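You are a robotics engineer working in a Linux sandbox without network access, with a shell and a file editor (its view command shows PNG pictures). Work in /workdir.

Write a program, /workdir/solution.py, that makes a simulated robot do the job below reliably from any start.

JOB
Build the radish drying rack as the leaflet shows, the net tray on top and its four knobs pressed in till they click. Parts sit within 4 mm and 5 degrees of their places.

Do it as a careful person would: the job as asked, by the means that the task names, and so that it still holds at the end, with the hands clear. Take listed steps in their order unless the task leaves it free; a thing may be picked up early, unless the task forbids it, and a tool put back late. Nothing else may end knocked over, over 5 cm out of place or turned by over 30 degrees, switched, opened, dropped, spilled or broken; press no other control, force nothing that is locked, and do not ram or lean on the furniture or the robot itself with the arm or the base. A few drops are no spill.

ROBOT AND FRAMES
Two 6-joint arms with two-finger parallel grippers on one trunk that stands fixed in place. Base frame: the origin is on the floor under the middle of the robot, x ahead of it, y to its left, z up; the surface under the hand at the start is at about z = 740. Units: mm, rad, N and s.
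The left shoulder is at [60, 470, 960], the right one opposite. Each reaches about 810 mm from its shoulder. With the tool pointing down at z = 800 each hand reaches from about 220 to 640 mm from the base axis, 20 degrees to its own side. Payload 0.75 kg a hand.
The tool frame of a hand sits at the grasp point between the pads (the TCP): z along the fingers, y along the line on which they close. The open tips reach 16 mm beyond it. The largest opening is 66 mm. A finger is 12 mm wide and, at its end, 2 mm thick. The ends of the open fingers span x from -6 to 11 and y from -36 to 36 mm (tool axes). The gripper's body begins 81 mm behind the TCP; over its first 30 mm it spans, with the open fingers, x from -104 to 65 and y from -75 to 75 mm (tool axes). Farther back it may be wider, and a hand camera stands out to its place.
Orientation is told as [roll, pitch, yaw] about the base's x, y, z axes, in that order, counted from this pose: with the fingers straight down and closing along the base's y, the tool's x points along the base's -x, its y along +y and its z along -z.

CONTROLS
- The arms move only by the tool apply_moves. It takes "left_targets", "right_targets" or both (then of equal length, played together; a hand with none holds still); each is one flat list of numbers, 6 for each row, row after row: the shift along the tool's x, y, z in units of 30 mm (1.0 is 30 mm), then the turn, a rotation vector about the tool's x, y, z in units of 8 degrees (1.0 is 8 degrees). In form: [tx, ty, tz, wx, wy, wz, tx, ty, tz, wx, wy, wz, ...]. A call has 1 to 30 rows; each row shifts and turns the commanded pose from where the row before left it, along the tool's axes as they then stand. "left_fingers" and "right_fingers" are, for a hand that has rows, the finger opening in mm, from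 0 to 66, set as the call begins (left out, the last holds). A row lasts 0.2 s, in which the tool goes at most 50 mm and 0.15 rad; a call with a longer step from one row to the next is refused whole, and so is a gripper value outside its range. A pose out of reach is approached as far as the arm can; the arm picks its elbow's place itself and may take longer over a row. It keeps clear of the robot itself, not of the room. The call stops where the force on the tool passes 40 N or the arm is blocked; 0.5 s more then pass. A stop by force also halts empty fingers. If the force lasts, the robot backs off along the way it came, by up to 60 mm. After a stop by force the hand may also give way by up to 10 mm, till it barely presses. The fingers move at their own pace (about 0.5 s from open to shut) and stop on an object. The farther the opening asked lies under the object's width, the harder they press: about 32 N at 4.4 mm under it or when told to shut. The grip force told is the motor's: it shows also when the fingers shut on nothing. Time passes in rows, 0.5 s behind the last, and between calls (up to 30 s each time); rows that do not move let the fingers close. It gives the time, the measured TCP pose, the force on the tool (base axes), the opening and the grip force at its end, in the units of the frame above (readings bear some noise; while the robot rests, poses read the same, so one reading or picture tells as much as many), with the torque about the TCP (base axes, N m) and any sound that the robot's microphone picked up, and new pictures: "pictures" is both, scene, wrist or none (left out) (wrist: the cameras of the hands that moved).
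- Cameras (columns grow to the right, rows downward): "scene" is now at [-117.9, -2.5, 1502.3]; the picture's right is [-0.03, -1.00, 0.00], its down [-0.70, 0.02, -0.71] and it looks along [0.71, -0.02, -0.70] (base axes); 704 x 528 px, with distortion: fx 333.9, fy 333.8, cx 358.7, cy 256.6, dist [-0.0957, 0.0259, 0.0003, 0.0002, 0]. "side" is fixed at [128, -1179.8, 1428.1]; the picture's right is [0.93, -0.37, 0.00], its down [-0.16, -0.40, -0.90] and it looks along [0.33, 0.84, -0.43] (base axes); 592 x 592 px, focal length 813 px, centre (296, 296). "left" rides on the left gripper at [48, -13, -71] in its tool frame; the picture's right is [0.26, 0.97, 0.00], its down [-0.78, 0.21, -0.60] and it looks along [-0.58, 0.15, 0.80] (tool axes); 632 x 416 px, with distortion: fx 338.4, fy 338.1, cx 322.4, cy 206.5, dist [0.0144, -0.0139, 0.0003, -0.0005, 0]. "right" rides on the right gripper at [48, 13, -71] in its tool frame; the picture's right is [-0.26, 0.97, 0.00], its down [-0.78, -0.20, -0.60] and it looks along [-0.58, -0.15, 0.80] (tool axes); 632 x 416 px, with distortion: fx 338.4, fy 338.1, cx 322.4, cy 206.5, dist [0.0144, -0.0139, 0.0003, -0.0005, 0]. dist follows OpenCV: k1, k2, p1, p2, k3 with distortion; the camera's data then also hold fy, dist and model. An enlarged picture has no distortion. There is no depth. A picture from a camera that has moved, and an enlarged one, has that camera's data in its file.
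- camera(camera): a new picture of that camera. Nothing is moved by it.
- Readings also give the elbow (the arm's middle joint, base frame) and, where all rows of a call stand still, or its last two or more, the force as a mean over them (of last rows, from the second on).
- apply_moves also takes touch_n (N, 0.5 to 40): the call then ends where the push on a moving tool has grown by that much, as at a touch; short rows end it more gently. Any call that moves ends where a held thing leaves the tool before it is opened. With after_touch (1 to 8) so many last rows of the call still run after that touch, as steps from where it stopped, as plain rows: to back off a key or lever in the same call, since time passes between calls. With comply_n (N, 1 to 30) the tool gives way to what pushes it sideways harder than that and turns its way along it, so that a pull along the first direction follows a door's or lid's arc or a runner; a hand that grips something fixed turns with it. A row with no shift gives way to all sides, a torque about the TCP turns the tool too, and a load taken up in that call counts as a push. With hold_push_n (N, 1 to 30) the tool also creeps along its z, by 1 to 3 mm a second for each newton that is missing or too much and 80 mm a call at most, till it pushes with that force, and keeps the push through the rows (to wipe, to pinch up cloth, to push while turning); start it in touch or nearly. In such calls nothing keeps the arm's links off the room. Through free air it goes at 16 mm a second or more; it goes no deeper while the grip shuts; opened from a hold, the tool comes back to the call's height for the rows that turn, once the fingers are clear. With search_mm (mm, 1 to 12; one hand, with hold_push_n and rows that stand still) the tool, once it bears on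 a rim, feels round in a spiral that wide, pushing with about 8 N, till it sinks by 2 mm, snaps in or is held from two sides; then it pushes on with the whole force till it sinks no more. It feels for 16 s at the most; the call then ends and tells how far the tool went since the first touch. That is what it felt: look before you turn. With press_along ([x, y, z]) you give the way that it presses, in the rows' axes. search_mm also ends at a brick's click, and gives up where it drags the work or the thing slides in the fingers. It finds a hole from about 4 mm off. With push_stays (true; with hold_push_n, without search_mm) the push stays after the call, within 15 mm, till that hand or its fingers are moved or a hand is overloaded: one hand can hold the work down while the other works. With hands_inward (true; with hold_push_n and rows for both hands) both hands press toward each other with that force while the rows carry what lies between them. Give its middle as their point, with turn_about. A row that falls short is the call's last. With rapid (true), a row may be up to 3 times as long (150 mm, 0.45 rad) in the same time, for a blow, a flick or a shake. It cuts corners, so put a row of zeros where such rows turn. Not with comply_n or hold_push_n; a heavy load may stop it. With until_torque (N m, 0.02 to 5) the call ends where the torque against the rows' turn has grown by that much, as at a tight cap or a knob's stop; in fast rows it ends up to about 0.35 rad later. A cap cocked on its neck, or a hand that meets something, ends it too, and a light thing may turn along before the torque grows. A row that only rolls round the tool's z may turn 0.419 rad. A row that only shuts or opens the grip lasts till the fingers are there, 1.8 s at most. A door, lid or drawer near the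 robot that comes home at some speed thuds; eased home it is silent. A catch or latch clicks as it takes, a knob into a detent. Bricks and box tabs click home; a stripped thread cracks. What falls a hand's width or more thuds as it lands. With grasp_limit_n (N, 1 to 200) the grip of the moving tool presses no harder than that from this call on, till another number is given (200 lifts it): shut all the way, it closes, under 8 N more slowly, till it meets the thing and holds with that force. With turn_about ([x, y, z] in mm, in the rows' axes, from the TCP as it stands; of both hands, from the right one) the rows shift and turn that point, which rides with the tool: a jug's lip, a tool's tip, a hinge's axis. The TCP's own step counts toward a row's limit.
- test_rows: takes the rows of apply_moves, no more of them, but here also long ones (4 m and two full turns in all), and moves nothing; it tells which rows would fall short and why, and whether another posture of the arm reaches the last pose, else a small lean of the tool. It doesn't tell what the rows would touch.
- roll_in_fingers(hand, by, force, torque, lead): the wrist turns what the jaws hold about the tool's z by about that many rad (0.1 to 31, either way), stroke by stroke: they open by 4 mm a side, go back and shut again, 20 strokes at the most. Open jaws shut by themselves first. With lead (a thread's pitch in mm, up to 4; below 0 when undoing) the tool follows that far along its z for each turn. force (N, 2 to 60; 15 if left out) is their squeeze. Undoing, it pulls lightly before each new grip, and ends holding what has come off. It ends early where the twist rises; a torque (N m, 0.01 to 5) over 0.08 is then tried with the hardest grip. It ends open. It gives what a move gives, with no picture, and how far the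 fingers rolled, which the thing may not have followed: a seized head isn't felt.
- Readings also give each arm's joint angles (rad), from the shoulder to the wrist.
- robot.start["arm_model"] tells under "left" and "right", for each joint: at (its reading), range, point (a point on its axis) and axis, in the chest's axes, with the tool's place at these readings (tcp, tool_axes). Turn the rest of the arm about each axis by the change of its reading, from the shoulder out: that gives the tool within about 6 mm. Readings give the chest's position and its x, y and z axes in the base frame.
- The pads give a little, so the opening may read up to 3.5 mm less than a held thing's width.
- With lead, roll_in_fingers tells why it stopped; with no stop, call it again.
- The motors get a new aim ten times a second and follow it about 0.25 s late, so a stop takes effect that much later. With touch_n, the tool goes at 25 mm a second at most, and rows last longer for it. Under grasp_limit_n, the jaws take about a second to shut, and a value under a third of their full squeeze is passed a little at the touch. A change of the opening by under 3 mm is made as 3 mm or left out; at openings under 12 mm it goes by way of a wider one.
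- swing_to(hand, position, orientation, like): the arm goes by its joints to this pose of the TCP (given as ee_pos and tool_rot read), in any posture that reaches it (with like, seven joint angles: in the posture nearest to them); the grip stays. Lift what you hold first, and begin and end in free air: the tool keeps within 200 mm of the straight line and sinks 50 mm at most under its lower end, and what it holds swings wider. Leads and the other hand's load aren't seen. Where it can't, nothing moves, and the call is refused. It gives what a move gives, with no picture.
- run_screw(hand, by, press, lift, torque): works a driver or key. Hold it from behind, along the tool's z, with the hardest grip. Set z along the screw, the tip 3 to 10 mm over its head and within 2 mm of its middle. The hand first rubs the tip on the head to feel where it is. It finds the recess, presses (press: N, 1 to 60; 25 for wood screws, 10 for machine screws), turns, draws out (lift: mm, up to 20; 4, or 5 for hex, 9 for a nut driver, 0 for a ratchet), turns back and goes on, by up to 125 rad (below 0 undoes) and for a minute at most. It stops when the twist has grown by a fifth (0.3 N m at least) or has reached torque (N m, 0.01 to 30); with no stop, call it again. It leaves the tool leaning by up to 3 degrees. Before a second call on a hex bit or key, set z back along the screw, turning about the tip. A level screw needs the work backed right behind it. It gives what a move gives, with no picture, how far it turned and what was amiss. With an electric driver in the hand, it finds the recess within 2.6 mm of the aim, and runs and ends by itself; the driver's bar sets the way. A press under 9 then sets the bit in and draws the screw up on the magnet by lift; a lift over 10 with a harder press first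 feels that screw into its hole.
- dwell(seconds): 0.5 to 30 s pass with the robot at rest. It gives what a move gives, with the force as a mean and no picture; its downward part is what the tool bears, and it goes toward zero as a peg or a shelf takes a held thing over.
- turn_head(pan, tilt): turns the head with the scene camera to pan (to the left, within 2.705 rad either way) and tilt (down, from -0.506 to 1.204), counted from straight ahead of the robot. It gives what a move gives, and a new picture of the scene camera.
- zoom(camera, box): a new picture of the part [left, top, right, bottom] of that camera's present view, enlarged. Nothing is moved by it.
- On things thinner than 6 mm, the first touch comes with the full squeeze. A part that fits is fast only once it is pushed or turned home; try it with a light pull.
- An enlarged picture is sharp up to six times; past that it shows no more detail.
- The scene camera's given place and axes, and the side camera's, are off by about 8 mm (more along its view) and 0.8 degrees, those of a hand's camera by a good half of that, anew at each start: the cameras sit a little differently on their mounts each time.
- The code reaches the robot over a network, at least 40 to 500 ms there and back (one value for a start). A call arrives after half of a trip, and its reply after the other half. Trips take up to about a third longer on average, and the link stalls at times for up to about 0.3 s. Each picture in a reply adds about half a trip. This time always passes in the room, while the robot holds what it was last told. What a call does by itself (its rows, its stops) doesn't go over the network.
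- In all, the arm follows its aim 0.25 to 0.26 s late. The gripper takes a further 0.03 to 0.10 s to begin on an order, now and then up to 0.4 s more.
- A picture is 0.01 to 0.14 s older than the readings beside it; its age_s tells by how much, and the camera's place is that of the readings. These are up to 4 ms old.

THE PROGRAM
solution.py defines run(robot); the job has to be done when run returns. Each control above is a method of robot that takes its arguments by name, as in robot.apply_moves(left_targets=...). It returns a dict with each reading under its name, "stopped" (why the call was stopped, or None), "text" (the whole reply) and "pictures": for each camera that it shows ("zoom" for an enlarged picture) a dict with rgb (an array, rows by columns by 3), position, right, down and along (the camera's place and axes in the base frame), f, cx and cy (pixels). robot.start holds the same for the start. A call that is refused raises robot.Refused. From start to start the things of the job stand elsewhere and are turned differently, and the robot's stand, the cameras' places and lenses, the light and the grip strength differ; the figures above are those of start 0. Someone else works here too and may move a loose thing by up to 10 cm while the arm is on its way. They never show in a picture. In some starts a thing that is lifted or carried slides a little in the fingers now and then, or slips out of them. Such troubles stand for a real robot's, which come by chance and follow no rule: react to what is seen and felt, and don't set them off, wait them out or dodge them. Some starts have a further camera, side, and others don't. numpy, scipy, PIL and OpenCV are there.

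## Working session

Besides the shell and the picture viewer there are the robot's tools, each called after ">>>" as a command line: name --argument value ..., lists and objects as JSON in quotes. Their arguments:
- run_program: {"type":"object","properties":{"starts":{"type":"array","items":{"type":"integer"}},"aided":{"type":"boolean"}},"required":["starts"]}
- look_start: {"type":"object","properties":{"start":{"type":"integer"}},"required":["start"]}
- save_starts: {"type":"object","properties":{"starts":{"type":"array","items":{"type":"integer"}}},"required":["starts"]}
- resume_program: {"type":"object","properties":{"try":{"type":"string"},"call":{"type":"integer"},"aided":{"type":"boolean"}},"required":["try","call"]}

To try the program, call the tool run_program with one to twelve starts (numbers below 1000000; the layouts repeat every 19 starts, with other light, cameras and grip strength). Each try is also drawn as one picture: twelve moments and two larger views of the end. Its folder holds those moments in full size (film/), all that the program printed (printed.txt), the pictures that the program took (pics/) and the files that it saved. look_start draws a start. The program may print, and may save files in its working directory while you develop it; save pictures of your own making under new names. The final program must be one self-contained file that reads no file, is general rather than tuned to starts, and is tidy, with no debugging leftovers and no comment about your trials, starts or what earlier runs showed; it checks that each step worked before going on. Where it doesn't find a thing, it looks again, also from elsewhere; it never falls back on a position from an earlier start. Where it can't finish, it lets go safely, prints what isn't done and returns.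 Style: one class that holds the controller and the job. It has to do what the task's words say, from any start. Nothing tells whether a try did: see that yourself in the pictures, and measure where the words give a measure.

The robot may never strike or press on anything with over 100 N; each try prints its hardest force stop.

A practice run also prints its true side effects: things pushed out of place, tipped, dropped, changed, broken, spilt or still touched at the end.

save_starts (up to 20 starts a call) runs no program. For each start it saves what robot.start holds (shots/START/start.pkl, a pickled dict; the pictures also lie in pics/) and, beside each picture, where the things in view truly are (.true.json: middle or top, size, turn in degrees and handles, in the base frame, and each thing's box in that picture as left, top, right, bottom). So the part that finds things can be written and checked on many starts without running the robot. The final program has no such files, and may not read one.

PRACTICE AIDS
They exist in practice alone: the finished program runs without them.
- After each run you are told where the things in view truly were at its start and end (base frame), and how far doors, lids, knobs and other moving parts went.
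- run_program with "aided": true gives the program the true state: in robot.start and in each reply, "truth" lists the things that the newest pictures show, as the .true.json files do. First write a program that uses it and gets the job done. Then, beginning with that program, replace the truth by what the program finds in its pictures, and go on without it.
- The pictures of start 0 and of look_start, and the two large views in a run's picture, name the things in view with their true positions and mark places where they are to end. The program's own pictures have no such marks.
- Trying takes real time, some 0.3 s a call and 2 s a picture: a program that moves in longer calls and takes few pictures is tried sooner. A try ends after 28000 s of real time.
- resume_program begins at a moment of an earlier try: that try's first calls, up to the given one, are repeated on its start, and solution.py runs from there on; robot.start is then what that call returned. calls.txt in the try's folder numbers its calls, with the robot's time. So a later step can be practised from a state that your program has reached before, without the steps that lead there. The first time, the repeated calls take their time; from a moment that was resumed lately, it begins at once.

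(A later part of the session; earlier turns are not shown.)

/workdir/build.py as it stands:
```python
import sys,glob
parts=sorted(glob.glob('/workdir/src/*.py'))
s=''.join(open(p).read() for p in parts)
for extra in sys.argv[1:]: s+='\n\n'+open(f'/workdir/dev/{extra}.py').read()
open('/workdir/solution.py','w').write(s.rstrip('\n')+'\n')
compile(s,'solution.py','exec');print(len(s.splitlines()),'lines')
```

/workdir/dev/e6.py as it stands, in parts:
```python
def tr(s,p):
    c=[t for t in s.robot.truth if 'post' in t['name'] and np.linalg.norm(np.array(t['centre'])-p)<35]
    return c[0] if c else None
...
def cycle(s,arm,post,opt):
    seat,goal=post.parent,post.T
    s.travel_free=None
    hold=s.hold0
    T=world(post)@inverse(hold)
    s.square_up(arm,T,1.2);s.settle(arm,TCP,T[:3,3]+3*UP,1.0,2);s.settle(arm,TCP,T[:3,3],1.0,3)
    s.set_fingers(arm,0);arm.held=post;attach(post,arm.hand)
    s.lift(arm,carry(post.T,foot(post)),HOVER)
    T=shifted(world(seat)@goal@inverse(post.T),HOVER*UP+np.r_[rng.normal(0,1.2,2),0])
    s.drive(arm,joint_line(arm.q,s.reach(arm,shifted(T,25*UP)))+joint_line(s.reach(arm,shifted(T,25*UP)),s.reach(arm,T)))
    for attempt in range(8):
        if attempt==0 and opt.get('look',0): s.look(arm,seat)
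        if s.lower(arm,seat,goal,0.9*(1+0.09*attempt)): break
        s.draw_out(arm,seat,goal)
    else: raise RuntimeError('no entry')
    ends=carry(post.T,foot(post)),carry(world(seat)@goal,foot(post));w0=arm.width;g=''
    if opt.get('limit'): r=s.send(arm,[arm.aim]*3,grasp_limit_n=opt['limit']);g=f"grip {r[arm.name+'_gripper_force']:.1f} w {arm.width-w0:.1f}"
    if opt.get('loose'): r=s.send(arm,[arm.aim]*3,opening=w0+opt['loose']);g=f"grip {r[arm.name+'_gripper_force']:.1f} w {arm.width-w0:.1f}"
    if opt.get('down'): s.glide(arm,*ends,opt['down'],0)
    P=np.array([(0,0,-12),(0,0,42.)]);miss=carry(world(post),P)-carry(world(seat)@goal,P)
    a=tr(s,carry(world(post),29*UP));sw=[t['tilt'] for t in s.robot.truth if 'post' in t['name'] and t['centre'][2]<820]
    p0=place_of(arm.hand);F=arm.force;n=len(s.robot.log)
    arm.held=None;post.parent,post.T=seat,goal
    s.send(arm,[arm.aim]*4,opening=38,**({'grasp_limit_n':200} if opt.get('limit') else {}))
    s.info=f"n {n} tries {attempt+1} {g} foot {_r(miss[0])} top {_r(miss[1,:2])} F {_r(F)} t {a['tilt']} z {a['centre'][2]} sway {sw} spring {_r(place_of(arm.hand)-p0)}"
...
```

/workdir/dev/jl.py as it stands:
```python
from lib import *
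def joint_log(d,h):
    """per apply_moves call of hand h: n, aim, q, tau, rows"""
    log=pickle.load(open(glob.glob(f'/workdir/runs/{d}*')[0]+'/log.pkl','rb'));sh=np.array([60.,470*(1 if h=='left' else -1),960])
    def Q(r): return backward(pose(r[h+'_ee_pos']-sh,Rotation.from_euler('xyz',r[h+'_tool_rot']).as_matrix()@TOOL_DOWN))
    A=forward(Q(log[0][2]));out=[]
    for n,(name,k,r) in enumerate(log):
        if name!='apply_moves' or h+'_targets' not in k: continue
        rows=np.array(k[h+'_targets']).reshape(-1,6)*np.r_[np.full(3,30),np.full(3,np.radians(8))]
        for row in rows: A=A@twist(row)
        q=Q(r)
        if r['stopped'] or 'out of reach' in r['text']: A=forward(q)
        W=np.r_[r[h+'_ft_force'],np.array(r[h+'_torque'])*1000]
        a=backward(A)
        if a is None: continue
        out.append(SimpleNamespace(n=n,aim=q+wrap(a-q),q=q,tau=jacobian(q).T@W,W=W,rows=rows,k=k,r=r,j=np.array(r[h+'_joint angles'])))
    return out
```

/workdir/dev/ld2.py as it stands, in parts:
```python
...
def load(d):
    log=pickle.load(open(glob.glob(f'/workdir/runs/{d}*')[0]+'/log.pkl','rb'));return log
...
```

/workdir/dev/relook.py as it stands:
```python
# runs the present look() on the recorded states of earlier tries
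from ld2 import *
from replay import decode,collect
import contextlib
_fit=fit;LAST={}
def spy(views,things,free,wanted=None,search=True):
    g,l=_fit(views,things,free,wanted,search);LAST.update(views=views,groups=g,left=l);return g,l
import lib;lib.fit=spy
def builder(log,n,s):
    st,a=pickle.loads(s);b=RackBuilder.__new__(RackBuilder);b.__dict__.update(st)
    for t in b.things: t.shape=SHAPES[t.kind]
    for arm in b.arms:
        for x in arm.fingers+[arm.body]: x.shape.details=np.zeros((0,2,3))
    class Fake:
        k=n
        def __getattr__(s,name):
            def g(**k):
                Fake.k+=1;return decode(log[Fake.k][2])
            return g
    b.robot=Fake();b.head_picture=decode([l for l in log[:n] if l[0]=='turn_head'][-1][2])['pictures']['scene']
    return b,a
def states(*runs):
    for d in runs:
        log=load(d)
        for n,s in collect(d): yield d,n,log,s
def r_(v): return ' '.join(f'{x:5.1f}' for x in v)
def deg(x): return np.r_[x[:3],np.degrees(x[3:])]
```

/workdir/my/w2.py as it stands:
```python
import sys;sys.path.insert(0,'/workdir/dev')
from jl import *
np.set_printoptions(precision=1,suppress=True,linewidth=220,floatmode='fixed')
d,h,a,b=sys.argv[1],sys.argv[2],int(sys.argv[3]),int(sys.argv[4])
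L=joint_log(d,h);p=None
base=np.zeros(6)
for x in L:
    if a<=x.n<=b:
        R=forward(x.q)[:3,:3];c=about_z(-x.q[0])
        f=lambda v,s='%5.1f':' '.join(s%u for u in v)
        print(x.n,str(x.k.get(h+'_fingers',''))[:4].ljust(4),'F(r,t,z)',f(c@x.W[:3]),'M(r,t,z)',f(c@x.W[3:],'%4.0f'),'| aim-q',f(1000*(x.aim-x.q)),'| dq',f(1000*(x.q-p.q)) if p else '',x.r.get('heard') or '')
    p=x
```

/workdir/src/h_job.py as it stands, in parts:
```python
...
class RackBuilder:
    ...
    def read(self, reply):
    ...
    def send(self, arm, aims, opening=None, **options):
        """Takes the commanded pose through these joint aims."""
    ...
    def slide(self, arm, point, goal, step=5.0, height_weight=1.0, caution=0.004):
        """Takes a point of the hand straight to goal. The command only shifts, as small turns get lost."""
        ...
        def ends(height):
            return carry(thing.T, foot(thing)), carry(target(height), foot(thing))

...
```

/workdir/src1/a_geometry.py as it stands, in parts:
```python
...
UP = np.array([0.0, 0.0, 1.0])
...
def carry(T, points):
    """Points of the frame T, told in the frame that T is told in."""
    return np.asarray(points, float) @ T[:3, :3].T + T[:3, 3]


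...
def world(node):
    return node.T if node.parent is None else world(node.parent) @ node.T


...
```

```bash
cd /workdir && python - <<'E'
import pickle
L=pickle.load(open('runs/057_start83/log.pkl','rb'))
for i in list(range(9,14))+list(range(28,35)):
    n,k,r=L[i];print(i,round(r['t'],2),k.get('right_fingers'),len(k.get('right_targets',[]))//6,r['right_gripper_width'],r['right_gripper_force'],r['right_ft_force'],r['right_tool_rot'])
print(L[31][2]['text'])
E
grep -l "grasp_limit" dev/*.py; ls runs | tail -15
```

```text
9 749.1 None 1 37.7 0.0 [-1.4, -0.4, -1.0] [0.018, -0.272, 0.824]
10 749.9 None 1 37.7 0.1 [2.4, 1.9, 0.9] [0.018, -0.276, 0.824]
11 751.1 0 2 17.6 26.0 [0.8, 0.5, 0.3] [0.018, -0.276, 0.824]
12 752.2 None 2 17.6 25.8 [-1.2, -1.9, -1.0] [0.017, -0.269, 0.824]
13 753.2 None 2 17.6 25.9 [-1.2, -0.9, -1.2] [0.019, -0.26, 0.822]
28 767.1 None 1 17.6 26.2 [-0.1, -0.8, 1.2] [0.014, -0.278, 0.822]
29 768.0 None 1 17.6 25.8 [-0.2, 0.1, 0.8] [0.014, -0.278, 0.822]
30 768.8 None 1 17.6 25.9 [-0.3, 0.1, 0.4] [0.014, -0.276, 0.822]
31 770.9 18.3 3 17.6 23.1 [0.4, -0.3, 4.3] [0.014, -0.276, 0.822]
32 771.7 None 1 17.6 22.9 [0.0, -1.7, 5.5] [0.014, -0.277, 0.822]
33 772.6 None 1 17.6 22.9 [-2.1, -1.1, 6.3] [0.014, -0.284, 0.822]
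34 775.5 38 4 37.7 0.1 [0.7, 0.9, -0.2] [0.014, -0.284, 0.822]
t: 770.9
left_ee_pos: [326.3, 651.8, 1055.9]
left_tool_rot: [-0.061, 0.009, 0.604]
left_ft_force: [0.2, 0.1, -0.1]
left_mean force: [0.13, -0.11, -0.1]
left_torque: [0.0, 0.02, 0.03]
left_gripper_width: 37.7
left_gripper_force: 0.0
left_joint angles: [-0.637, -0.115, 0.0, 1.717, 0.061, 1.55, -0.035]
left_elbow: [80.1, 484.9, 1265.0]
right_ee_pos: [407.9, -92.0, 906.9]
right_tool_rot: [0.014, -0.276, 0.822]
right_ft_force: [0.4, -0.3, 4.3]
right_mean force: [-0.12, -0.31, 2.47]
right_torque: [-0.04, 0.09, -0.03]
right_gripper_width: 17.6
right_gripper_force: 23.1
right_joint angles: [0.822, 0.431, 0.0, 1.51, 0.017, 0.925, -0.012]
right_elbow: [181.9, -338.8, 1208.1]
right joints allow a turn about the tool's z of: [2.967, -2.967]
chest position: [-0.1, 0.0, 959.9]
chest axes: [[1.0, 0.0, 0.0001], [0.0, 1.0, 0.0], [-0.0001, 0.0, 1.0]]
head pan, tilt: [-0.002, 0.85]
dev/e6.py
044_start86
044_start87
045_start80
046_start80
047_start80
048_start80
049_start80
050_start80
051_start80
052_start80
053_start83
054_start83
055_start83
056_start83
057_start83
```

```bash
cd /workdir && python - <<'E'
import pickle,glob
for D in sorted(glob.glob('runs/04[5-9]*')+glob.glob('runs/05*')):
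    try: L=pickle.load(open(D+'/log.pkl','rb'))
    except Exception as e: continue
    c=0
    for i,(n,k,r) in enumerate(L):
        for h in ('left','right'):
            if 10<k.get(h+'_fingers',0)<24 or 'grasp_limit_n' in k and h+'_targets' in k:
                c+=1
                if c<16: print(D[5:8],i,h[0],'cmd',k.get(h+'_fingers'),k.get('grasp_limit_n'),'rows',len(k[h+'_targets'])//6,'w',L[i-1][2].get(h+'_gripper_width'),'->',r[h+'_gripper_width'],'F',L[i-1][2].get(h+'_gripper_force'),'->',r[h+'_gripper_force'])
E
```

```text
049 7 l cmd 0 200 rows 2 w 38.2 -> 17.2 F 0.1 -> 33.7
049 8 l cmd 0 6 rows 2 w 17.2 -> 17.8 F 33.7 -> 8.5
049 9 l cmd 0 1 rows 2 w 17.8 -> 18.1 F 8.5 -> 3.3
049 10 l cmd 22 None rows 2 w 18.1 -> 22.1 F 3.3 -> 0.1
049 13 l cmd 0 200 rows 2 w 38.0 -> 17.2 F 0.1 -> 32.8
049 14 l cmd 0 6 rows 2 w 17.2 -> 17.8 F 32.8 -> 8.6
049 15 l cmd 0 1 rows 2 w 17.8 -> 18.1 F 8.6 -> 3.0
049 16 l cmd 22 None rows 2 w 18.1 -> 22.1 F 3.0 -> 0.0
049 19 l cmd 0 200 rows 2 w 38.0 -> 17.2 F 0.1 -> 32.7
049 20 l cmd 0 6 rows 2 w 17.2 -> 17.8 F 32.7 -> 8.7
049 21 l cmd 0 1 rows 2 w 17.8 -> 18.1 F 8.7 -> 3.7
049 22 l cmd 22 None rows 2 w 18.1 -> 22.1 F 3.7 -> 0.1
049 25 l cmd 0 200 rows 2 w 38.0 -> 17.2 F 0.0 -> 33.1
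049 26 l cmd 0 6 rows 2 w 17.2 -> 17.8 F 33.1 -> 8.8
049 27 l cmd 0 1 rows 2 w 17.8 -> 18.1 F 8.8 -> 3.8
051 10 l cmd 17 None rows 2 w 17.2 -> 17.2 F 33.3 -> 33.3
051 11 l cmd 17 None rows 2 w 17.2 -> 17.2 F 33.3 -> 32.8
051 13 l cmd 18 None rows 2 w 17.2 -> 18.3 F 32.8 -> 0.7
051 14 l cmd 18 None rows 2 w 18.3 -> 18.3 F 0.7 -> 0.1
051 16 l cmd 18.5 None rows 2 w 17.2 -> 18.3 F 32.3 -> 0.5
051 17 l cmd 18.5 None rows 2 w 18.3 -> 18.3 F 0.5 -> 0.1
051 19 l cmd 19 None rows 2 w 17.2 -> 19.3 F 28.9 -> 0.0
051 20 l cmd 19 None rows 2 w 19.3 -> 19.3 F 0.0 -> 0.1
051 22 l cmd 19.5 None rows 2 w 17.2 -> 19.1 F 32.8 -> 0.1
051 23 l cmd 19.5 None rows 2 w 19.1 -> 19.1 F 0.1 -> 0.2
051 25 l cmd 20 None rows 2 w 17.2 -> 20.2 F 33.2 -> 0.1
051 26 l cmd 20 None rows 2 w 20.2 -> 20.2 F 0.1 -> 0.0
051 28 l cmd 14 None rows 2 w 17.2 -> 17.4 F 32.9 -> 17.7
051 29 l cmd 15 None rows 2 w 17.4 -> 17.6 F 17.7 -> 13.9
051 30 l cmd 16 None rows 2 w 17.6 -> 17.6 F 13.9 -> 10.4
052 8 l cmd 15 None rows 1 w 17.2 -> 17.6 F 32.9 -> 14.1
052 9 l cmd 17 None rows 1 w 17.6 -> 18.1 F 14.1 -> 5.0
052 10 l cmd 18 None rows 1 w 18.1 -> 18.3 F 5.0 -> 0.7
052 15 l cmd 15 None rows 1 w 17.2 -> 17.6 F 33.2 -> 11.4
052 16 l cmd 17 None rows 1 w 17.6 -> 18.1 F 11.4 -> 4.2
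052 17 l cmd 18 None rows 1 w 18.1 -> 18.3 F 4.2 -> 1.4
052 20 l cmd 15 None rows 1 w 17.2 -> 17.6 F 32.3 -> 11.6
052 21 l cmd 17 None rows 1 w 17.6 -> 18.1 F 11.6 -> 4.6
052 22 l cmd 18 None rows 1 w 18.1 -> 18.3 F 4.6 -> 0.9
052 29 l cmd 15 None rows 1 w 17.2 -> 17.6 F 33.1 -> 11.2
052 30 l cmd 17 None rows 1 w 17.6 -> 18.1 F 11.2 -> 4.6
052 31 l cmd 18 None rows 1 w 18.1 -> 18.3 F 4.6 -> 0.6
052 38 l cmd 15 None rows 1 w 17.2 -> 17.6 F 33.0 -> 11.4
052 39 l cmd 17 None rows 1 w 17.6 -> 18.1 F 11.4 -> 4.3
052 40 l cmd 18 None rows 1 w 18.1 -> 18.3 F 4.3 -> 0.7
057 31 r cmd 18.3 None rows 3 w 17.6 -> 17.6 F 25.9 -> 23.1
```

```bash
cd /workdir && python - <<'E'
s=open('dev/e6.py').read()
s=s.replace("""    if opt.get('down'):""","""    if opt.get('slip'):
        here=carry(arm.hand.T,ends[0]);s.slide(arm,ends[0],here-(here[2]-ends[1][2]+opt['slip'])*UP,1.5,0.5,np.array([0.8,0.8,0.2]))
        a=tr(s,carry(world(post),29*UP))
    if opt.get('down'):""")
s=s.replace("""    s.send(arm,[arm.aim]*4,opening=38,**({'grasp_limit_n':200} if opt.get('limit') else {}))""","""    s.send(arm,[arm.aim]*4,opening=38)
    if opt.get('limit'): s.send(arm,[arm.aim],grasp_limit_n=200)""")
open('dev/e6.py','w').write(s)
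E
cat > dev/cfg6.py <<'E'
SEED,RUN,CALL=1,'044_start83',471
BACK=np.array([-1.2,-1.2,0.9])
CONDS=[('slip',30,dict(limit=1,slip=4))]
E
python build.py dbg w e6
```

```text
2129 lines
```

>>> resume_program --try "044_start83" --call 471 --aided true

```text
start 83: the program ran to its end; ended at 1398 s after 672 calls; force stops 0; side effects: rack post3 on the floor; picture: runs/058_start83/film.png
truly, at the start (base frame, mm): drip tray middle [499.0, 20.0, 756.0], turned -73.0 degrees; slatted tray middle [492.0, 481.0, 756.0], turned -138.0 degrees; net tray middle [548.0, -322.0, 756.0], turned 175.0 degrees; bamboo post middle [428.0, 212.0, 785.0], turned -85.0 degrees; bamboo post middle [436.0, -167.0, 785.0], turned -90.0 degrees; bamboo post middle [476.0, 216.0, 785.0], turned -85.0 degrees; bamboo post middle [484.0, -167.0, 785.0], turned -90.0 degrees; bamboo post middle [523.0, 220.0, 785.0], turned -85.0 degrees; bamboo post middle [532.0, -167.0, 785.0], turned -90.0 degrees; bamboo post middle [571.0, 224.0, 785.0], turned -85.0 degrees; bamboo post middle [580.0, -167.0, 785.0], turned -90.0 degrees; corner knob middle [349.0, 36.0, 752.0], turned -54.0 degrees; corner knob middle [311.0, -253.0, 752.0], turned 125.0 degrees; corner knob middle [342.0, 265.0, 752.0], turned 12.0 degrees; corner knob middle [677.0, -108.0, 752.0], turned -157.0 degrees; peg board middle [460.0, -167.0, 748.0], turned -90.0 degrees
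truly, at the end (base frame, mm): drip tray middle [471.0, 20.0, 756.0], turned -87.0 degrees; slatted tray middle [471.0, 20.0, 846.0], turned 93.0 degrees; net tray middle [548.0, -322.0, 756.0], turned 175.0 degrees; bamboo post middle [533.0, 133.0, 801.0], turned -88.0 degrees; bamboo post middle [408.0, -93.0, 801.0], turned -116.0 degrees; bamboo post middle [398.0, 127.0, 801.0], turned -88.0 degrees; bamboo post middle [-294.0, -363.0, 10.0], turned 99.0 degrees; bamboo post middle [685.0, 120.0, 750.0], turned 45.0 degrees; bamboo post middle [408.0, -93.0, 892.0], turned -87.0 degrees; bamboo post middle [590.0, 483.0, 750.0], turned 32.0 degrees; bamboo post middle [545.0, -86.0, 801.0], turned -111.0 degrees; corner knob middle [452.0, -537.0, 752.0], turned 90.0 degrees; corner knob middle [284.0, -296.0, 752.0], turned 56.0 degrees; corner knob middle [342.0, 265.0, 752.0], turned 12.0 degrees; corner knob middle [677.0, -108.0, 752.0], turned -157.0 degrees; peg board middle [460.0, -168.0, 748.0], turned -90.0 degrees
POP slip 12 n 671 tries 1 grip 2.9 w 0.8 foot -1.7 -0.1 -4.4 top -2.2 -0.7 F -1.7 -0.9 2.9 t 3 z 891.0 sway [0, 0, 0, 0] spring -0.3 0.2 -1.6 [(671, 'thud, thud, thud, thud'), (672, 'thud, thud')] 10
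end gone
```

```bash
cd /workdir && grep TRIAL runs/058_start83/dbg.txt; tail -25 runs/058_start83/dbg.txt | head -20; python my/w2.py 058_start83 right 660 672
```

```text
TRIAL slip 0 n 92 tries 6 grip 2.9 w 1.0 foot 1.2 1.3 -0.9 top 0.4 0.6 F -0.1 0.1 2.0 t 1 z 891.0 sway [0, 0, 0, 0] spring -0.7 -0.9 -3.0  
TRIAL slip 1 n 125 tries 2 grip 2.6 w 1.0 foot 0.3 0.8 -1.2 top 0.1 0.7 F -0.5 -0.3 2.8 t 1 z 891.0 sway [0, 0, 0, 0] spring -0.5 -0.3 -2.1  
TRIAL slip 2 n 212 tries 6 grip 3.2 w 1.0 foot 1.6 1.0 -0.9 top 0.5 0.3 F -1.0 0.6 4.1 t 0 z 891.0 sway [0, 0, 0, 0] spring -0.1 -0.0 -0.5  
TRIAL slip 3 n 299 tries 6 grip 2.4 w 1.0 foot 0.6 0.7 -1.0 top -0.0 -0.7 F 0.0 0.1 3.9 t 0 z 891.0 sway [0, 0, 0, 0] spring -0.6 -0.9 -4.0  
TRIAL slip 4 n 358 tries 4 grip 3.1 w 1.0 foot 0.9 1.3 -2.3 top 0.5 0.6 F 0.0 -0.8 3.0 t 1 z 891.0 sway [0, 0, 0, 0] spring -1.0 -1.4 -4.4  
TRIAL slip 5 n 394 tries 2 grip 2.3 w 1.0 foot 1.0 0.7 -2.4 top 0.7 0.1 F -0.3 -0.7 2.0 t 0 z 891.0 sway [0, 0, 0, 0] spring 0.0 -0.9 -2.3  
TRIAL slip 6 n 420 tries 1 grip 3.7 w 1.0 foot 1.0 0.9 -2.9 top 0.3 0.4 F 0.6 0.6 3.3 t 0 z 891.0 sway [0, 0, 0, 0] spring -1.1 -1.4 -2.5  
TRIAL slip 7 n 471 tries 3 grip 2.9 w 0.9 foot 1.0 0.1 -3.5 top 0.8 -0.3 F -1.9 -0.9 2.8 t 0 z 891.0 sway [0, 0, 0, 0] spring -0.7 -0.8 -2.1  
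TRIAL slip 8 n 504 tries 2 grip 3.6 w 0.7 foot 0.2 0.5 -2.8 top 0.4 0.5 F 0.5 0.1 1.0 t 0 z 891.0 sway [0, 0, 0, 0] spring -0.1 -0.1 -0.5  
TRIAL slip 9 n 586 tries 5 grip 2.5 w 0.7 foot 1.0 0.8 -1.5 top 0.8 0.5 F 0.7 0.6 2.6 t 0 z 891.0 sway [0, 0, 0, 0] spring -1.6 -0.9 -3.3  
TRIAL slip 10 n 619 tries 2 grip 2.9 w 0.7 foot 0.9 -0.0 -2.3 top 1.1 0.3 F -0.2 -0.8 1.5 t 0 z 891.0 sway [0, 0, 0, 0] spring -0.4 -0.3 -1.7  
TRIAL slip 11 n 643 tries 1 grip 2.9 w 0.7 foot 1.1 0.2 -2.0 top 1.1 -0.3 F 0.4 -0.3 3.6 t 0 z 891.0 sway [0, 0, 0, 0] spring -0.5 -0.8 -2.3  
TRIAL slip 12 n 671 tries 1 grip 2.9 w 0.8 foot -1.7 -0.1 -4.4 top -2.2 -0.7 F -1.7 -0.9 2.9 t 3 z 891.0 sway [0, 0, 0, 0] spring -0.3 0.2 -1.6 [(671, 'thud, thud, thud, thud'), (672, 'thud, thud')] BIG
[635 1360s]     glide n=2 from 0.5 0.4 16.0 to 0.5 0.2 14.2 F 0.8 -0.2 1.4
[640 1364s]     glide n=5 from 0.5 0.2 14.2 to 0.3 -0.7 1.4 F -0.4 0.7 1.2
[640 1364s]   lower True 0.1 -0.9 1.4 0.4 0.1 0.0
TRIAL slip 11 n 643 tries 1 grip 2.9 w 0.7 foot 1.1 0.2 -2.0 top 1.1 -0.3 F 0.4 -0.3 3.6 t 0 z 891.0 sway [0, 0, 0, 0] spring -0.5 -0.8 -2.3  
[645 1371s]     square n=1 off 0.4 -0.1 0.1
[646 1372s]     settle z=172.7 n=1 off -0.2 0.2 -0.9 F -0.6 -0.2 -0.6
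[649 1374s]     settle z=169.7 n=3 off 1.8 0.8 3.0 F -1.8 -3.0 -0.2
[650 1376s]   grip 17.4
[653 1379s]     lift n=3 0.5 -0.2 27.5 F 1.2 1.0 -1.1
[656 1382s]     settle z=136.1 n=2 off -0.9 0.1 -2.8 F -0.2 1.1 0.2
[656 1382s]     square n=0 off 0.2 0.3 -0.2
[659 1384s]     glide n=2 from -0.7 0.3 21.0 to 0.3 -0.7 15.7 F -0.2 0.7 1.1
[660 1385s]   look r slatted tray rel 0.0 -0.5 -0.2 moved 0.1 -0.5 -0.0 a=0.83/221 all=0.85/405  hold 0.1 -0.8 -0.2 -0.3 -0.5 0.1 a=0.48/46
[662 1387s]     glide n=2 from 0.8 -0.2 15.9 to 0.2 0.6 13.1 F 0.4 0.8 0.7
[668 1392s]     glide n=6 from 0.2 0.6 13.1 to -0.5 0.3 0.6 F 0.2 -2.1 2.7
[668 1392s]   lower True -0.6 0.3 0.6 0.3 -0.7 0.2
[671 1397s] HEARD thud, thud, thud, thud
[672 1398s] HEARD thud, thud
TRIAL slip 12 n 671 tries 1 grip 2.9 w 0.8 foot -1.7 -0.1 -4.4 top -2.2 -0.7 F -1.7 -0.9 2.9 t 3 z 891.0 sway [0, 0, 0, 0] spring -0.3 0.2 -1.6 [(671, 'thud, thud, thud, thud'), (672, 'thud, thud')] BIG
Traceback (most recent call last):
660      F(r,t,z)   0.3  -0.4   0.8 M(r,t,z)    3   71   10 | aim-q  -5.2 -12.0  11.1   1.9  -1.2  -5.2 | dq   0.0   0.3   0.5   0.0  -0.9  -0.0 
661      F(r,t,z)  -0.1  -0.4   0.9 M(r,t,z)  -12   57    0 | aim-q  -4.0 -10.9  14.0   1.9  -5.2  -5.1 | dq   0.4  -0.6   2.0  -0.5  -1.4   1.7 
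662      F(r,t,z)   0.9   0.2   0.7 M(r,t,z)   10   77  -30 | aim-q  -4.5 -12.5  17.1   2.1  -6.6  -5.7 | dq   1.8   4.2   2.0  -0.6  -6.2   2.0 
663      F(r,t,z)  -0.0  -0.4   0.8 M(r,t,z)   16   56  -10 | aim-q  -4.3 -10.0  12.0   2.0  -4.0  -5.4 | dq  -0.2   0.5   9.5   0.1  -9.9  -0.3 
664      F(r,t,z)   0.2  -0.2   1.1 M(r,t,z)   30   41  -40 | aim-q  -5.1 -11.2  16.2   3.0  -8.1  -8.7 | dq   0.8   3.7  -0.6  -0.9  -2.1   3.2 
665      F(r,t,z)   0.4  -0.4   0.4 M(r,t,z)   11   92   10 | aim-q  -5.1  -8.3  13.4   3.0  -6.1  -8.7 | dq   0.0   1.1   8.2   0.0 -11.3  -0.1 
666      F(r,t,z)   0.0   0.6   0.3 M(r,t,z)   31   69  -20 | aim-q  -5.4  -8.2  13.3   3.1  -6.1  -9.1 | dq   0.3   3.4   4.7  -0.1  -8.2   0.3 
667      F(r,t,z)   0.0  -1.6   1.8 M(r,t,z)   31   55   30 | aim-q  -5.5  -8.3  14.9   3.1  -7.7  -9.3 | dq   0.1   2.1   0.8  -0.0  -2.9   0.1 
668      F(r,t,z)  -1.4  -1.6   2.7 M(r,t,z)    4   99  -20 | aim-q  -5.1  -9.4  15.0   3.0  -8.6  -8.8 | dq  -0.4   1.8   0.9   0.1  -0.7  -0.5 
669      F(r,t,z)  -1.5  -0.3   3.3 M(r,t,z)   -9  -49   30 | aim-q  -5.1 -10.2  14.0   1.8  -2.9 -11.9 | dq  -0.0   0.8   0.9   1.2  -5.7   3.1 
670      F(r,t,z)  -1.8   0.6   2.9 M(r,t,z)   11  -85    0 | aim-q  -5.3  -6.8   7.9   0.6  -4.2  -7.5 | dq   0.2   1.8  12.7   1.4 -10.5  -4.6 
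671 38   F(r,t,z)   0.7  -0.7   0.5 M(r,t,z)    2   57   20 | aim-q  -7.3 -10.4   9.1   0.9  -4.7  -8.7 | dq   2.0   3.6  -1.1  -0.4   0.5   1.2 thud, thud, thud, thud
672      F(r,t,z)  -1.6  -0.3   1.5 M(r,t,z)    2   57    0 | aim-q  -6.3 -10.2   8.4   1.6  -4.2 -11.0 | dq  -1.0  -0.2   0.7  -0.7  -0.5   2.3 thud, thud
```

```bash
cd /workdir && cat src/c_vision.py | sed -n 60,243p
```

```text
    """Values of an image at a two-dimensional array of pixels."""
    return cv2.remap(image, pixels.astype(np.float32), None, cv2.INTER_LINEAR,
                     borderMode=cv2.BORDER_REPLICATE)


def visible_edges(view, things, wanted, pitch=6):
    """For each wanted thing, the edge points that should show in a view and the step across each."""
    eye = place_of(view.camera)
    found = []
    for thing in wanted:
        T = world(thing)
        points, tangents = outline(thing.shape, carry(inverse(T), eye), pitch / view.f)
        pixels = project(view, carry(T, points))
        keep = inside(view, pixels)
        if keep.any():
            along = unit(project(view, carry(T, (points + 0.1 * tangents)[keep])) - pixels[keep])
            found.append((thing, points[keep], pixels[keep], along[:, ::-1] * (1, -1),
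                          np.linalg.norm(carry(T, points[keep]) - eye, axis=1)))
    if not found:
        return []
    pixels, across, distance = (np.concatenate([f[k] for f in found]) for k in (2, 3, 4))
    clear = cast(things, eye, sight_rays(view, pixels))[0] > distance - 1.0
    rays = sight_rays(view, np.concatenate([pixels[clear] + k * across[clear] for k in (-1.6, 1.6, -0.4, 0.4)]))
    reach, material, normal, owner = cast(things, eye, rays)
    material[(owner < 0) & (np.abs(eye + reach[:, None] * rays)[:, :2].max(1) > 900)] = ROOM
    looks = tint(COLOURS[material] * (0.62 + 0.38 * normal[:, 2:].clip(0, 1))).reshape(4, -1, 3)
    steps = np.zeros((len(pixels), 3), np.float32)
    step = looks[1] - looks[0]
    alone = np.linalg.norm(looks[3] - looks[2] - step, axis=1) < 0.1 + 0.25 * np.linalg.norm(step, axis=1)
    plain = (material.reshape(4, -1)[0] == BAMBOO) & (material.reshape(4, -1)[1] == BAMBOO)
    steps[clear] = step * (alone & ~plain)[:, None]
    groups, first = [], 0
    for thing, points, _, normals, _ in found:
        step = steps[first:first + len(points)]
        first += len(points)
        keep = np.linalg.norm(step, axis=1) > 0.16
        trust = np.ones_like(step)  # where the colours differ clearly, brightness counts little
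        trust[:, 0] = np.interp(np.linalg.norm(step[:, 1:], axis=1), (0.25, 0.45), (1, 0.2))
        if keep.any():
            groups.append(SimpleNamespace(view=view, thing=thing, points=points[keep], across=normals[keep],
                                          step=(step * trust)[keep], trust=trust[keep, None]))
    return groups


def edge_pixels(group):
    return project(group.view, carry(world(group.thing), group.points))


def find_edges(group, reach):
    """Looks across each edge for its step, up to reach pixels off; sets where, and how surely."""
    pixels, count = edge_pixels(group), len(group.points)
    offsets = np.arange(-reach - 3, reach + 4)
    along = group.across[:, None, ::-1] * (1, -1)
    line = pixels[:, None] + offsets[:, None] * group.across[:, None]
    profile = sum(sample(group.view.rgb, line + k * along) for k in (-1.5, 0, 1.5)) / 3
    looks, size = tint(profile), np.linalg.norm(group.step, axis=1)[:, None]
    change = group.trust * (looks[:, 4:] + looks[:, 3:-1] - looks[:, 1:-3] - looks[:, :-4]) / 2
    match = np.einsum("nsc,nc->ns", change, group.step) / size
    score = match * (match / np.maximum(np.linalg.norm(change, axis=2), 1e-6)).clip(0) ** 2 / size
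    peak = (score[:, 1:-1] >= score[:, :-2]) & (score[:, 1:-1] >= score[:, 2:])
    score = np.minimum(score[:, 1:-1] * peak, 0.7) / 0.7
    best = (score * (1 - 0.5 * np.abs(offsets[3:-3]) / (reach + 1))).argmax(1)
    every = np.arange(count)
    window = profile[every[:, None], best[:, None] + np.arange(7)]
    slope = np.einsum("nsc,nc->ns", np.diff(window, axis=1), window[:, 5] - window[:, 1])
    slope = (slope - 0.3 * slope[:, 1:5].max(1, keepdims=True)).clip(0) * (0, 1, 1, 1, 1, 0)
    offset = offsets[best + 3] + slope @ (np.arange(6) - 2.5) / np.maximum(slope.sum(1), 1e-6)
    group.found = pixels + offset[:, None] * group.across
    group.weight = np.where(score[every, best] > 0.25, score[every, best], 0) * inside(group.view, group.found)


def edge_motion(group, nodes):
    """How the edge pixels move with a small twist of each node: points x 2 x 6 per node."""
    camera = world(group.view.camera)
    points = carry(world(group.thing), group.points)
    x, y, z = carry(inverse(camera), points).T
    lens = np.stack([np.c_[1 / z, 0 * z, -x / z ** 2], np.c_[0 * z, 1 / z, -y / z ** 2]], 1)
    lens = group.view.f * lens @ camera[:3, :3].T
    motion = np.zeros((len(points), 2, 6 * len(nodes)))
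    for k, node in enumerate(nodes):
        sign = (node in lineage(group.thing)) - (node in lineage(group.view.camera))
        if sign:
            T = world(node)
            shift = sign * lens @ T[:3, :3]
            motion[:, :, 6 * k:6 * k + 3] = shift
            motion[:, :, 6 * k + 3:6 * k + 6] = np.cross(carry(inverse(T), points)[:, None], shift)
    return motion


def edge_gaps(group):
    return np.einsum("nc,nc->n", group.found - edge_pixels(group), group.across)


def likely_steps(groups, nodes, sigma, count=3):
    """Searches the nodes' doubt for the twists that lay the most edges on steps in the pictures."""
    skip = max(1, sum(len(g.points) for g in groups) // 250)
    motion = np.concatenate([edge_motion(g, nodes)[::skip] for g in groups]) * sigma
    _, strength, ways = np.linalg.svd(motion.reshape(-1, len(sigma)), full_matrices=False)
    strength = strength[:3] / np.sqrt(len(motion))
    if strength[0] < 2:
        return [np.zeros(len(sigma))]
    cell = max(2.5, (np.prod(np.maximum(5 * strength, 2.5)) / 6000) ** (1 / 3))
    axes = [np.arange(-int(2.6 * s / cell), int(2.6 * s / cell) + 1) * cell / max(s, 1e-6) for s in strength]
    grid = np.array(list(itertools.product(*axes)))
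    grid = grid[np.linalg.norm(grid, axis=1) < 3.0]
    shifts = np.einsum("nck,gk->ngc", motion @ ways[:3].T, grid)
    score, first, blurred = np.zeros(len(grid)), 0, {}
    for g in groups:
        if id(g.view) not in blurred:
            blurred[id(g.view)] = tint(cv2.GaussianBlur(g.view.rgb, (0, 0), cell / 2.5))
        pixels, step, across = edge_pixels(g)[::skip], g.step[::skip], g.across[::skip, None]
        at = pixels[:, None] + shifts[first:first + len(pixels)]
        first += len(pixels)
        looks = blurred[id(g.view)]
        change = g.trust[::skip] * (sample(looks, at + cell * across) - sample(looks, at - cell * across))
        size = np.linalg.norm(step, axis=1)[:, None]
        match = np.einsum("ngc,nc->ng", change, step) / size
        score += ((match / np.maximum(0.6 * size, np.linalg.norm(change, axis=2))).clip(0) ** 2).sum(0)
    score *= 1 - 0.02 * (grid ** 2).sum(1)
    steps = []
    while len(steps) < count and score.max() > 0:
        best = score.argmax()
        steps.append(grid[best] @ ways[:3] * sigma)
        apart = np.linalg.norm((grid - grid[best]) * strength, axis=1) > 3 * cell
        score = score * apart * (score > 0.75 * score[best])
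    return steps or [np.zeros(len(sigma))]


def refine(groups, nodes, priors, sigma, reaches):
    """Draws the nodes' poses onto the edges found, with ever shorter reach."""
    information = np.eye(len(sigma))
    for reach in reaches:
        for group in groups:
            find_edges(group, reach)
        slopes = np.concatenate([np.einsum("nck,nc->nk", edge_motion(g, nodes), g.across) for g in groups])
        slopes *= sigma
        sure = np.concatenate([g.weight for g in groups])
        gaps = np.concatenate([edge_gaps(g) for g in groups])
        off = np.concatenate([untwist(inverse(prior) @ n.T) for n, prior in zip(nodes, priors)]) / sigma
        step = np.zeros(len(sigma))
        for scale in (0.6, 0.4, 0.3, 0.3):
            weight = sure / (1 + ((gaps - slopes @ step) / (scale * reach)) ** 2) ** 2 / (1 + reach / 2) ** 2
            information = slopes.T @ (weight[:, None] * slopes) + np.eye(len(sigma))
            step = np.linalg.solve(information, slopes.T @ (weight * gaps) - off)
        for k, node in enumerate(nodes):
            node.T = node.T @ twist((step * sigma)[6 * k:6 * k + 6])
    return np.sqrt(np.diag(np.linalg.inv(information))) * sigma


def agreement(groups, things=None, within=1.3):
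    """The share of these things' (or all) edge points that lie on edges found, and their number."""
    good = [(g.weight > 0) & (np.abs(edge_gaps(g)) < within) for g in groups if things is None or g.thing in things]
    good = np.concatenate(good + [np.zeros(0, bool)])
    return (good.mean() if len(good) else 0.0), len(good)


def fit(views, things, free, wanted=None, search=True):
    """Moves the free nodes, pairs of node and spread, till the wanted things lie on the pictures.

    Gives the edges with what was found for them, and the doubt that is left for each node.
    """
    nodes, sigma = [node for node, _ in free], np.concatenate([s for _, s in free])
    priors = [node.T for node in nodes]

    def edges(pitch):
        return [g for v in views for g in visible_edges(v, things, things if wanted is None else wanted, pitch)]

    groups = edges(10)
    if not groups:
        return [], sigma.reshape(-1, 6)
    results = []
    for step in likely_steps(groups, nodes, sigma) if search else [0 * sigma]:
        for k, node in enumerate(nodes):
            node.T = priors[k] @ twist(step[6 * k:6 * k + 6])
        refine(groups, nodes, priors, sigma, (10, 7, 4, 3))
        results.append((agreement(groups)[0], [node.T for node in nodes]))
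    for node, T in zip(nodes, max(results, key=lambda result: result[0])[1]):
        node.T = T
    groups = edges(6)
    if not groups:
        return [], sigma.reshape(-1, 6)
    return groups, refine(groups, nodes, priors, sigma, (5, 3, 2, 2)).reshape(-1, 6)
```

```bash
cd /workdir && ls runs/058_start83/ | head -20; cat dev/sub.py; cat my/l6.py
```

```text
calls.txt
dbg.txt
film
film.png
fit_0007_slatted_tray.jpg
fit_0021_slatted_tray.jpg
fit_0031_slatted_tray.jpg
fit_0041_slatted_tray.jpg
fit_0058_slatted_tray.jpg
fit_0068_slatted_tray.jpg
fit_0081_slatted_tray.jpg
fit_0105_slatted_tray.jpg
fit_0115_slatted_tray.jpg
fit_0141_slatted_tray.jpg
fit_0151_slatted_tray.jpg
fit_0162_slatted_tray.jpg
fit_0178_slatted_tray.jpg
fit_0192_slatted_tray.jpg
fit_0201_slatted_tray.jpg
fit_0228_slatted_tray.jpg
def sub(f,a,b):
    f='/workdir/'+f;s=open(f).read();assert s.count(a)==1,(f,a,s.count(a));open(f,'w').write(s.replace(a,b))
# draws the present look() at recorded calls: RUN call...
import sys;sys.path.insert(0,'/workdir/dev')
from relook import *
ims=[]
for spec in sys.argv[1:]:
  run,*ns=spec.split(':')
  for d,n,log,s in states(run):
    if str(n+1) not in ns: continue
    b,a=builder(log,n,s);arm,target=a[:2]
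    try: b.look(*a)
    except RuntimeError as e: print(e)
    v=LAST['views'][0];g=[x for x in LAST['groups'] if x.view is v]
    if arm.held and arm.held not in [x.thing for x in g]:
        g2=visible_edges(v,b.things+arm.fingers,[arm.held]+arm.fingers)
        for x in g2: find_edges(x,2)
        g+=g2
    print(n+1,[(x.thing.kind,round(agreement([x])[0],2),len(x.points)) for x in g])
    v.rgb=255*(v.rgb/255)**.7;ims.append(draw(v,g,2))
mont(ims,1 if len(ims)<3 else 2,'/workdir/my/a.png',1 if len(ims)<3 else .65)
```

```bash
cd /workdir; ls runs/058_start83/ | grep fit_06; git status 2>/dev/null | head -2; diff -rq src src1
```

```text
fit_0609_slatted_tray.jpg
fit_0633_slatted_tray.jpg
fit_0660_slatted_tray.jpg
Files src/e_arms.py and src1/e_arms.py differ
Files src/h_job.py and src1/h_job.py differ
```

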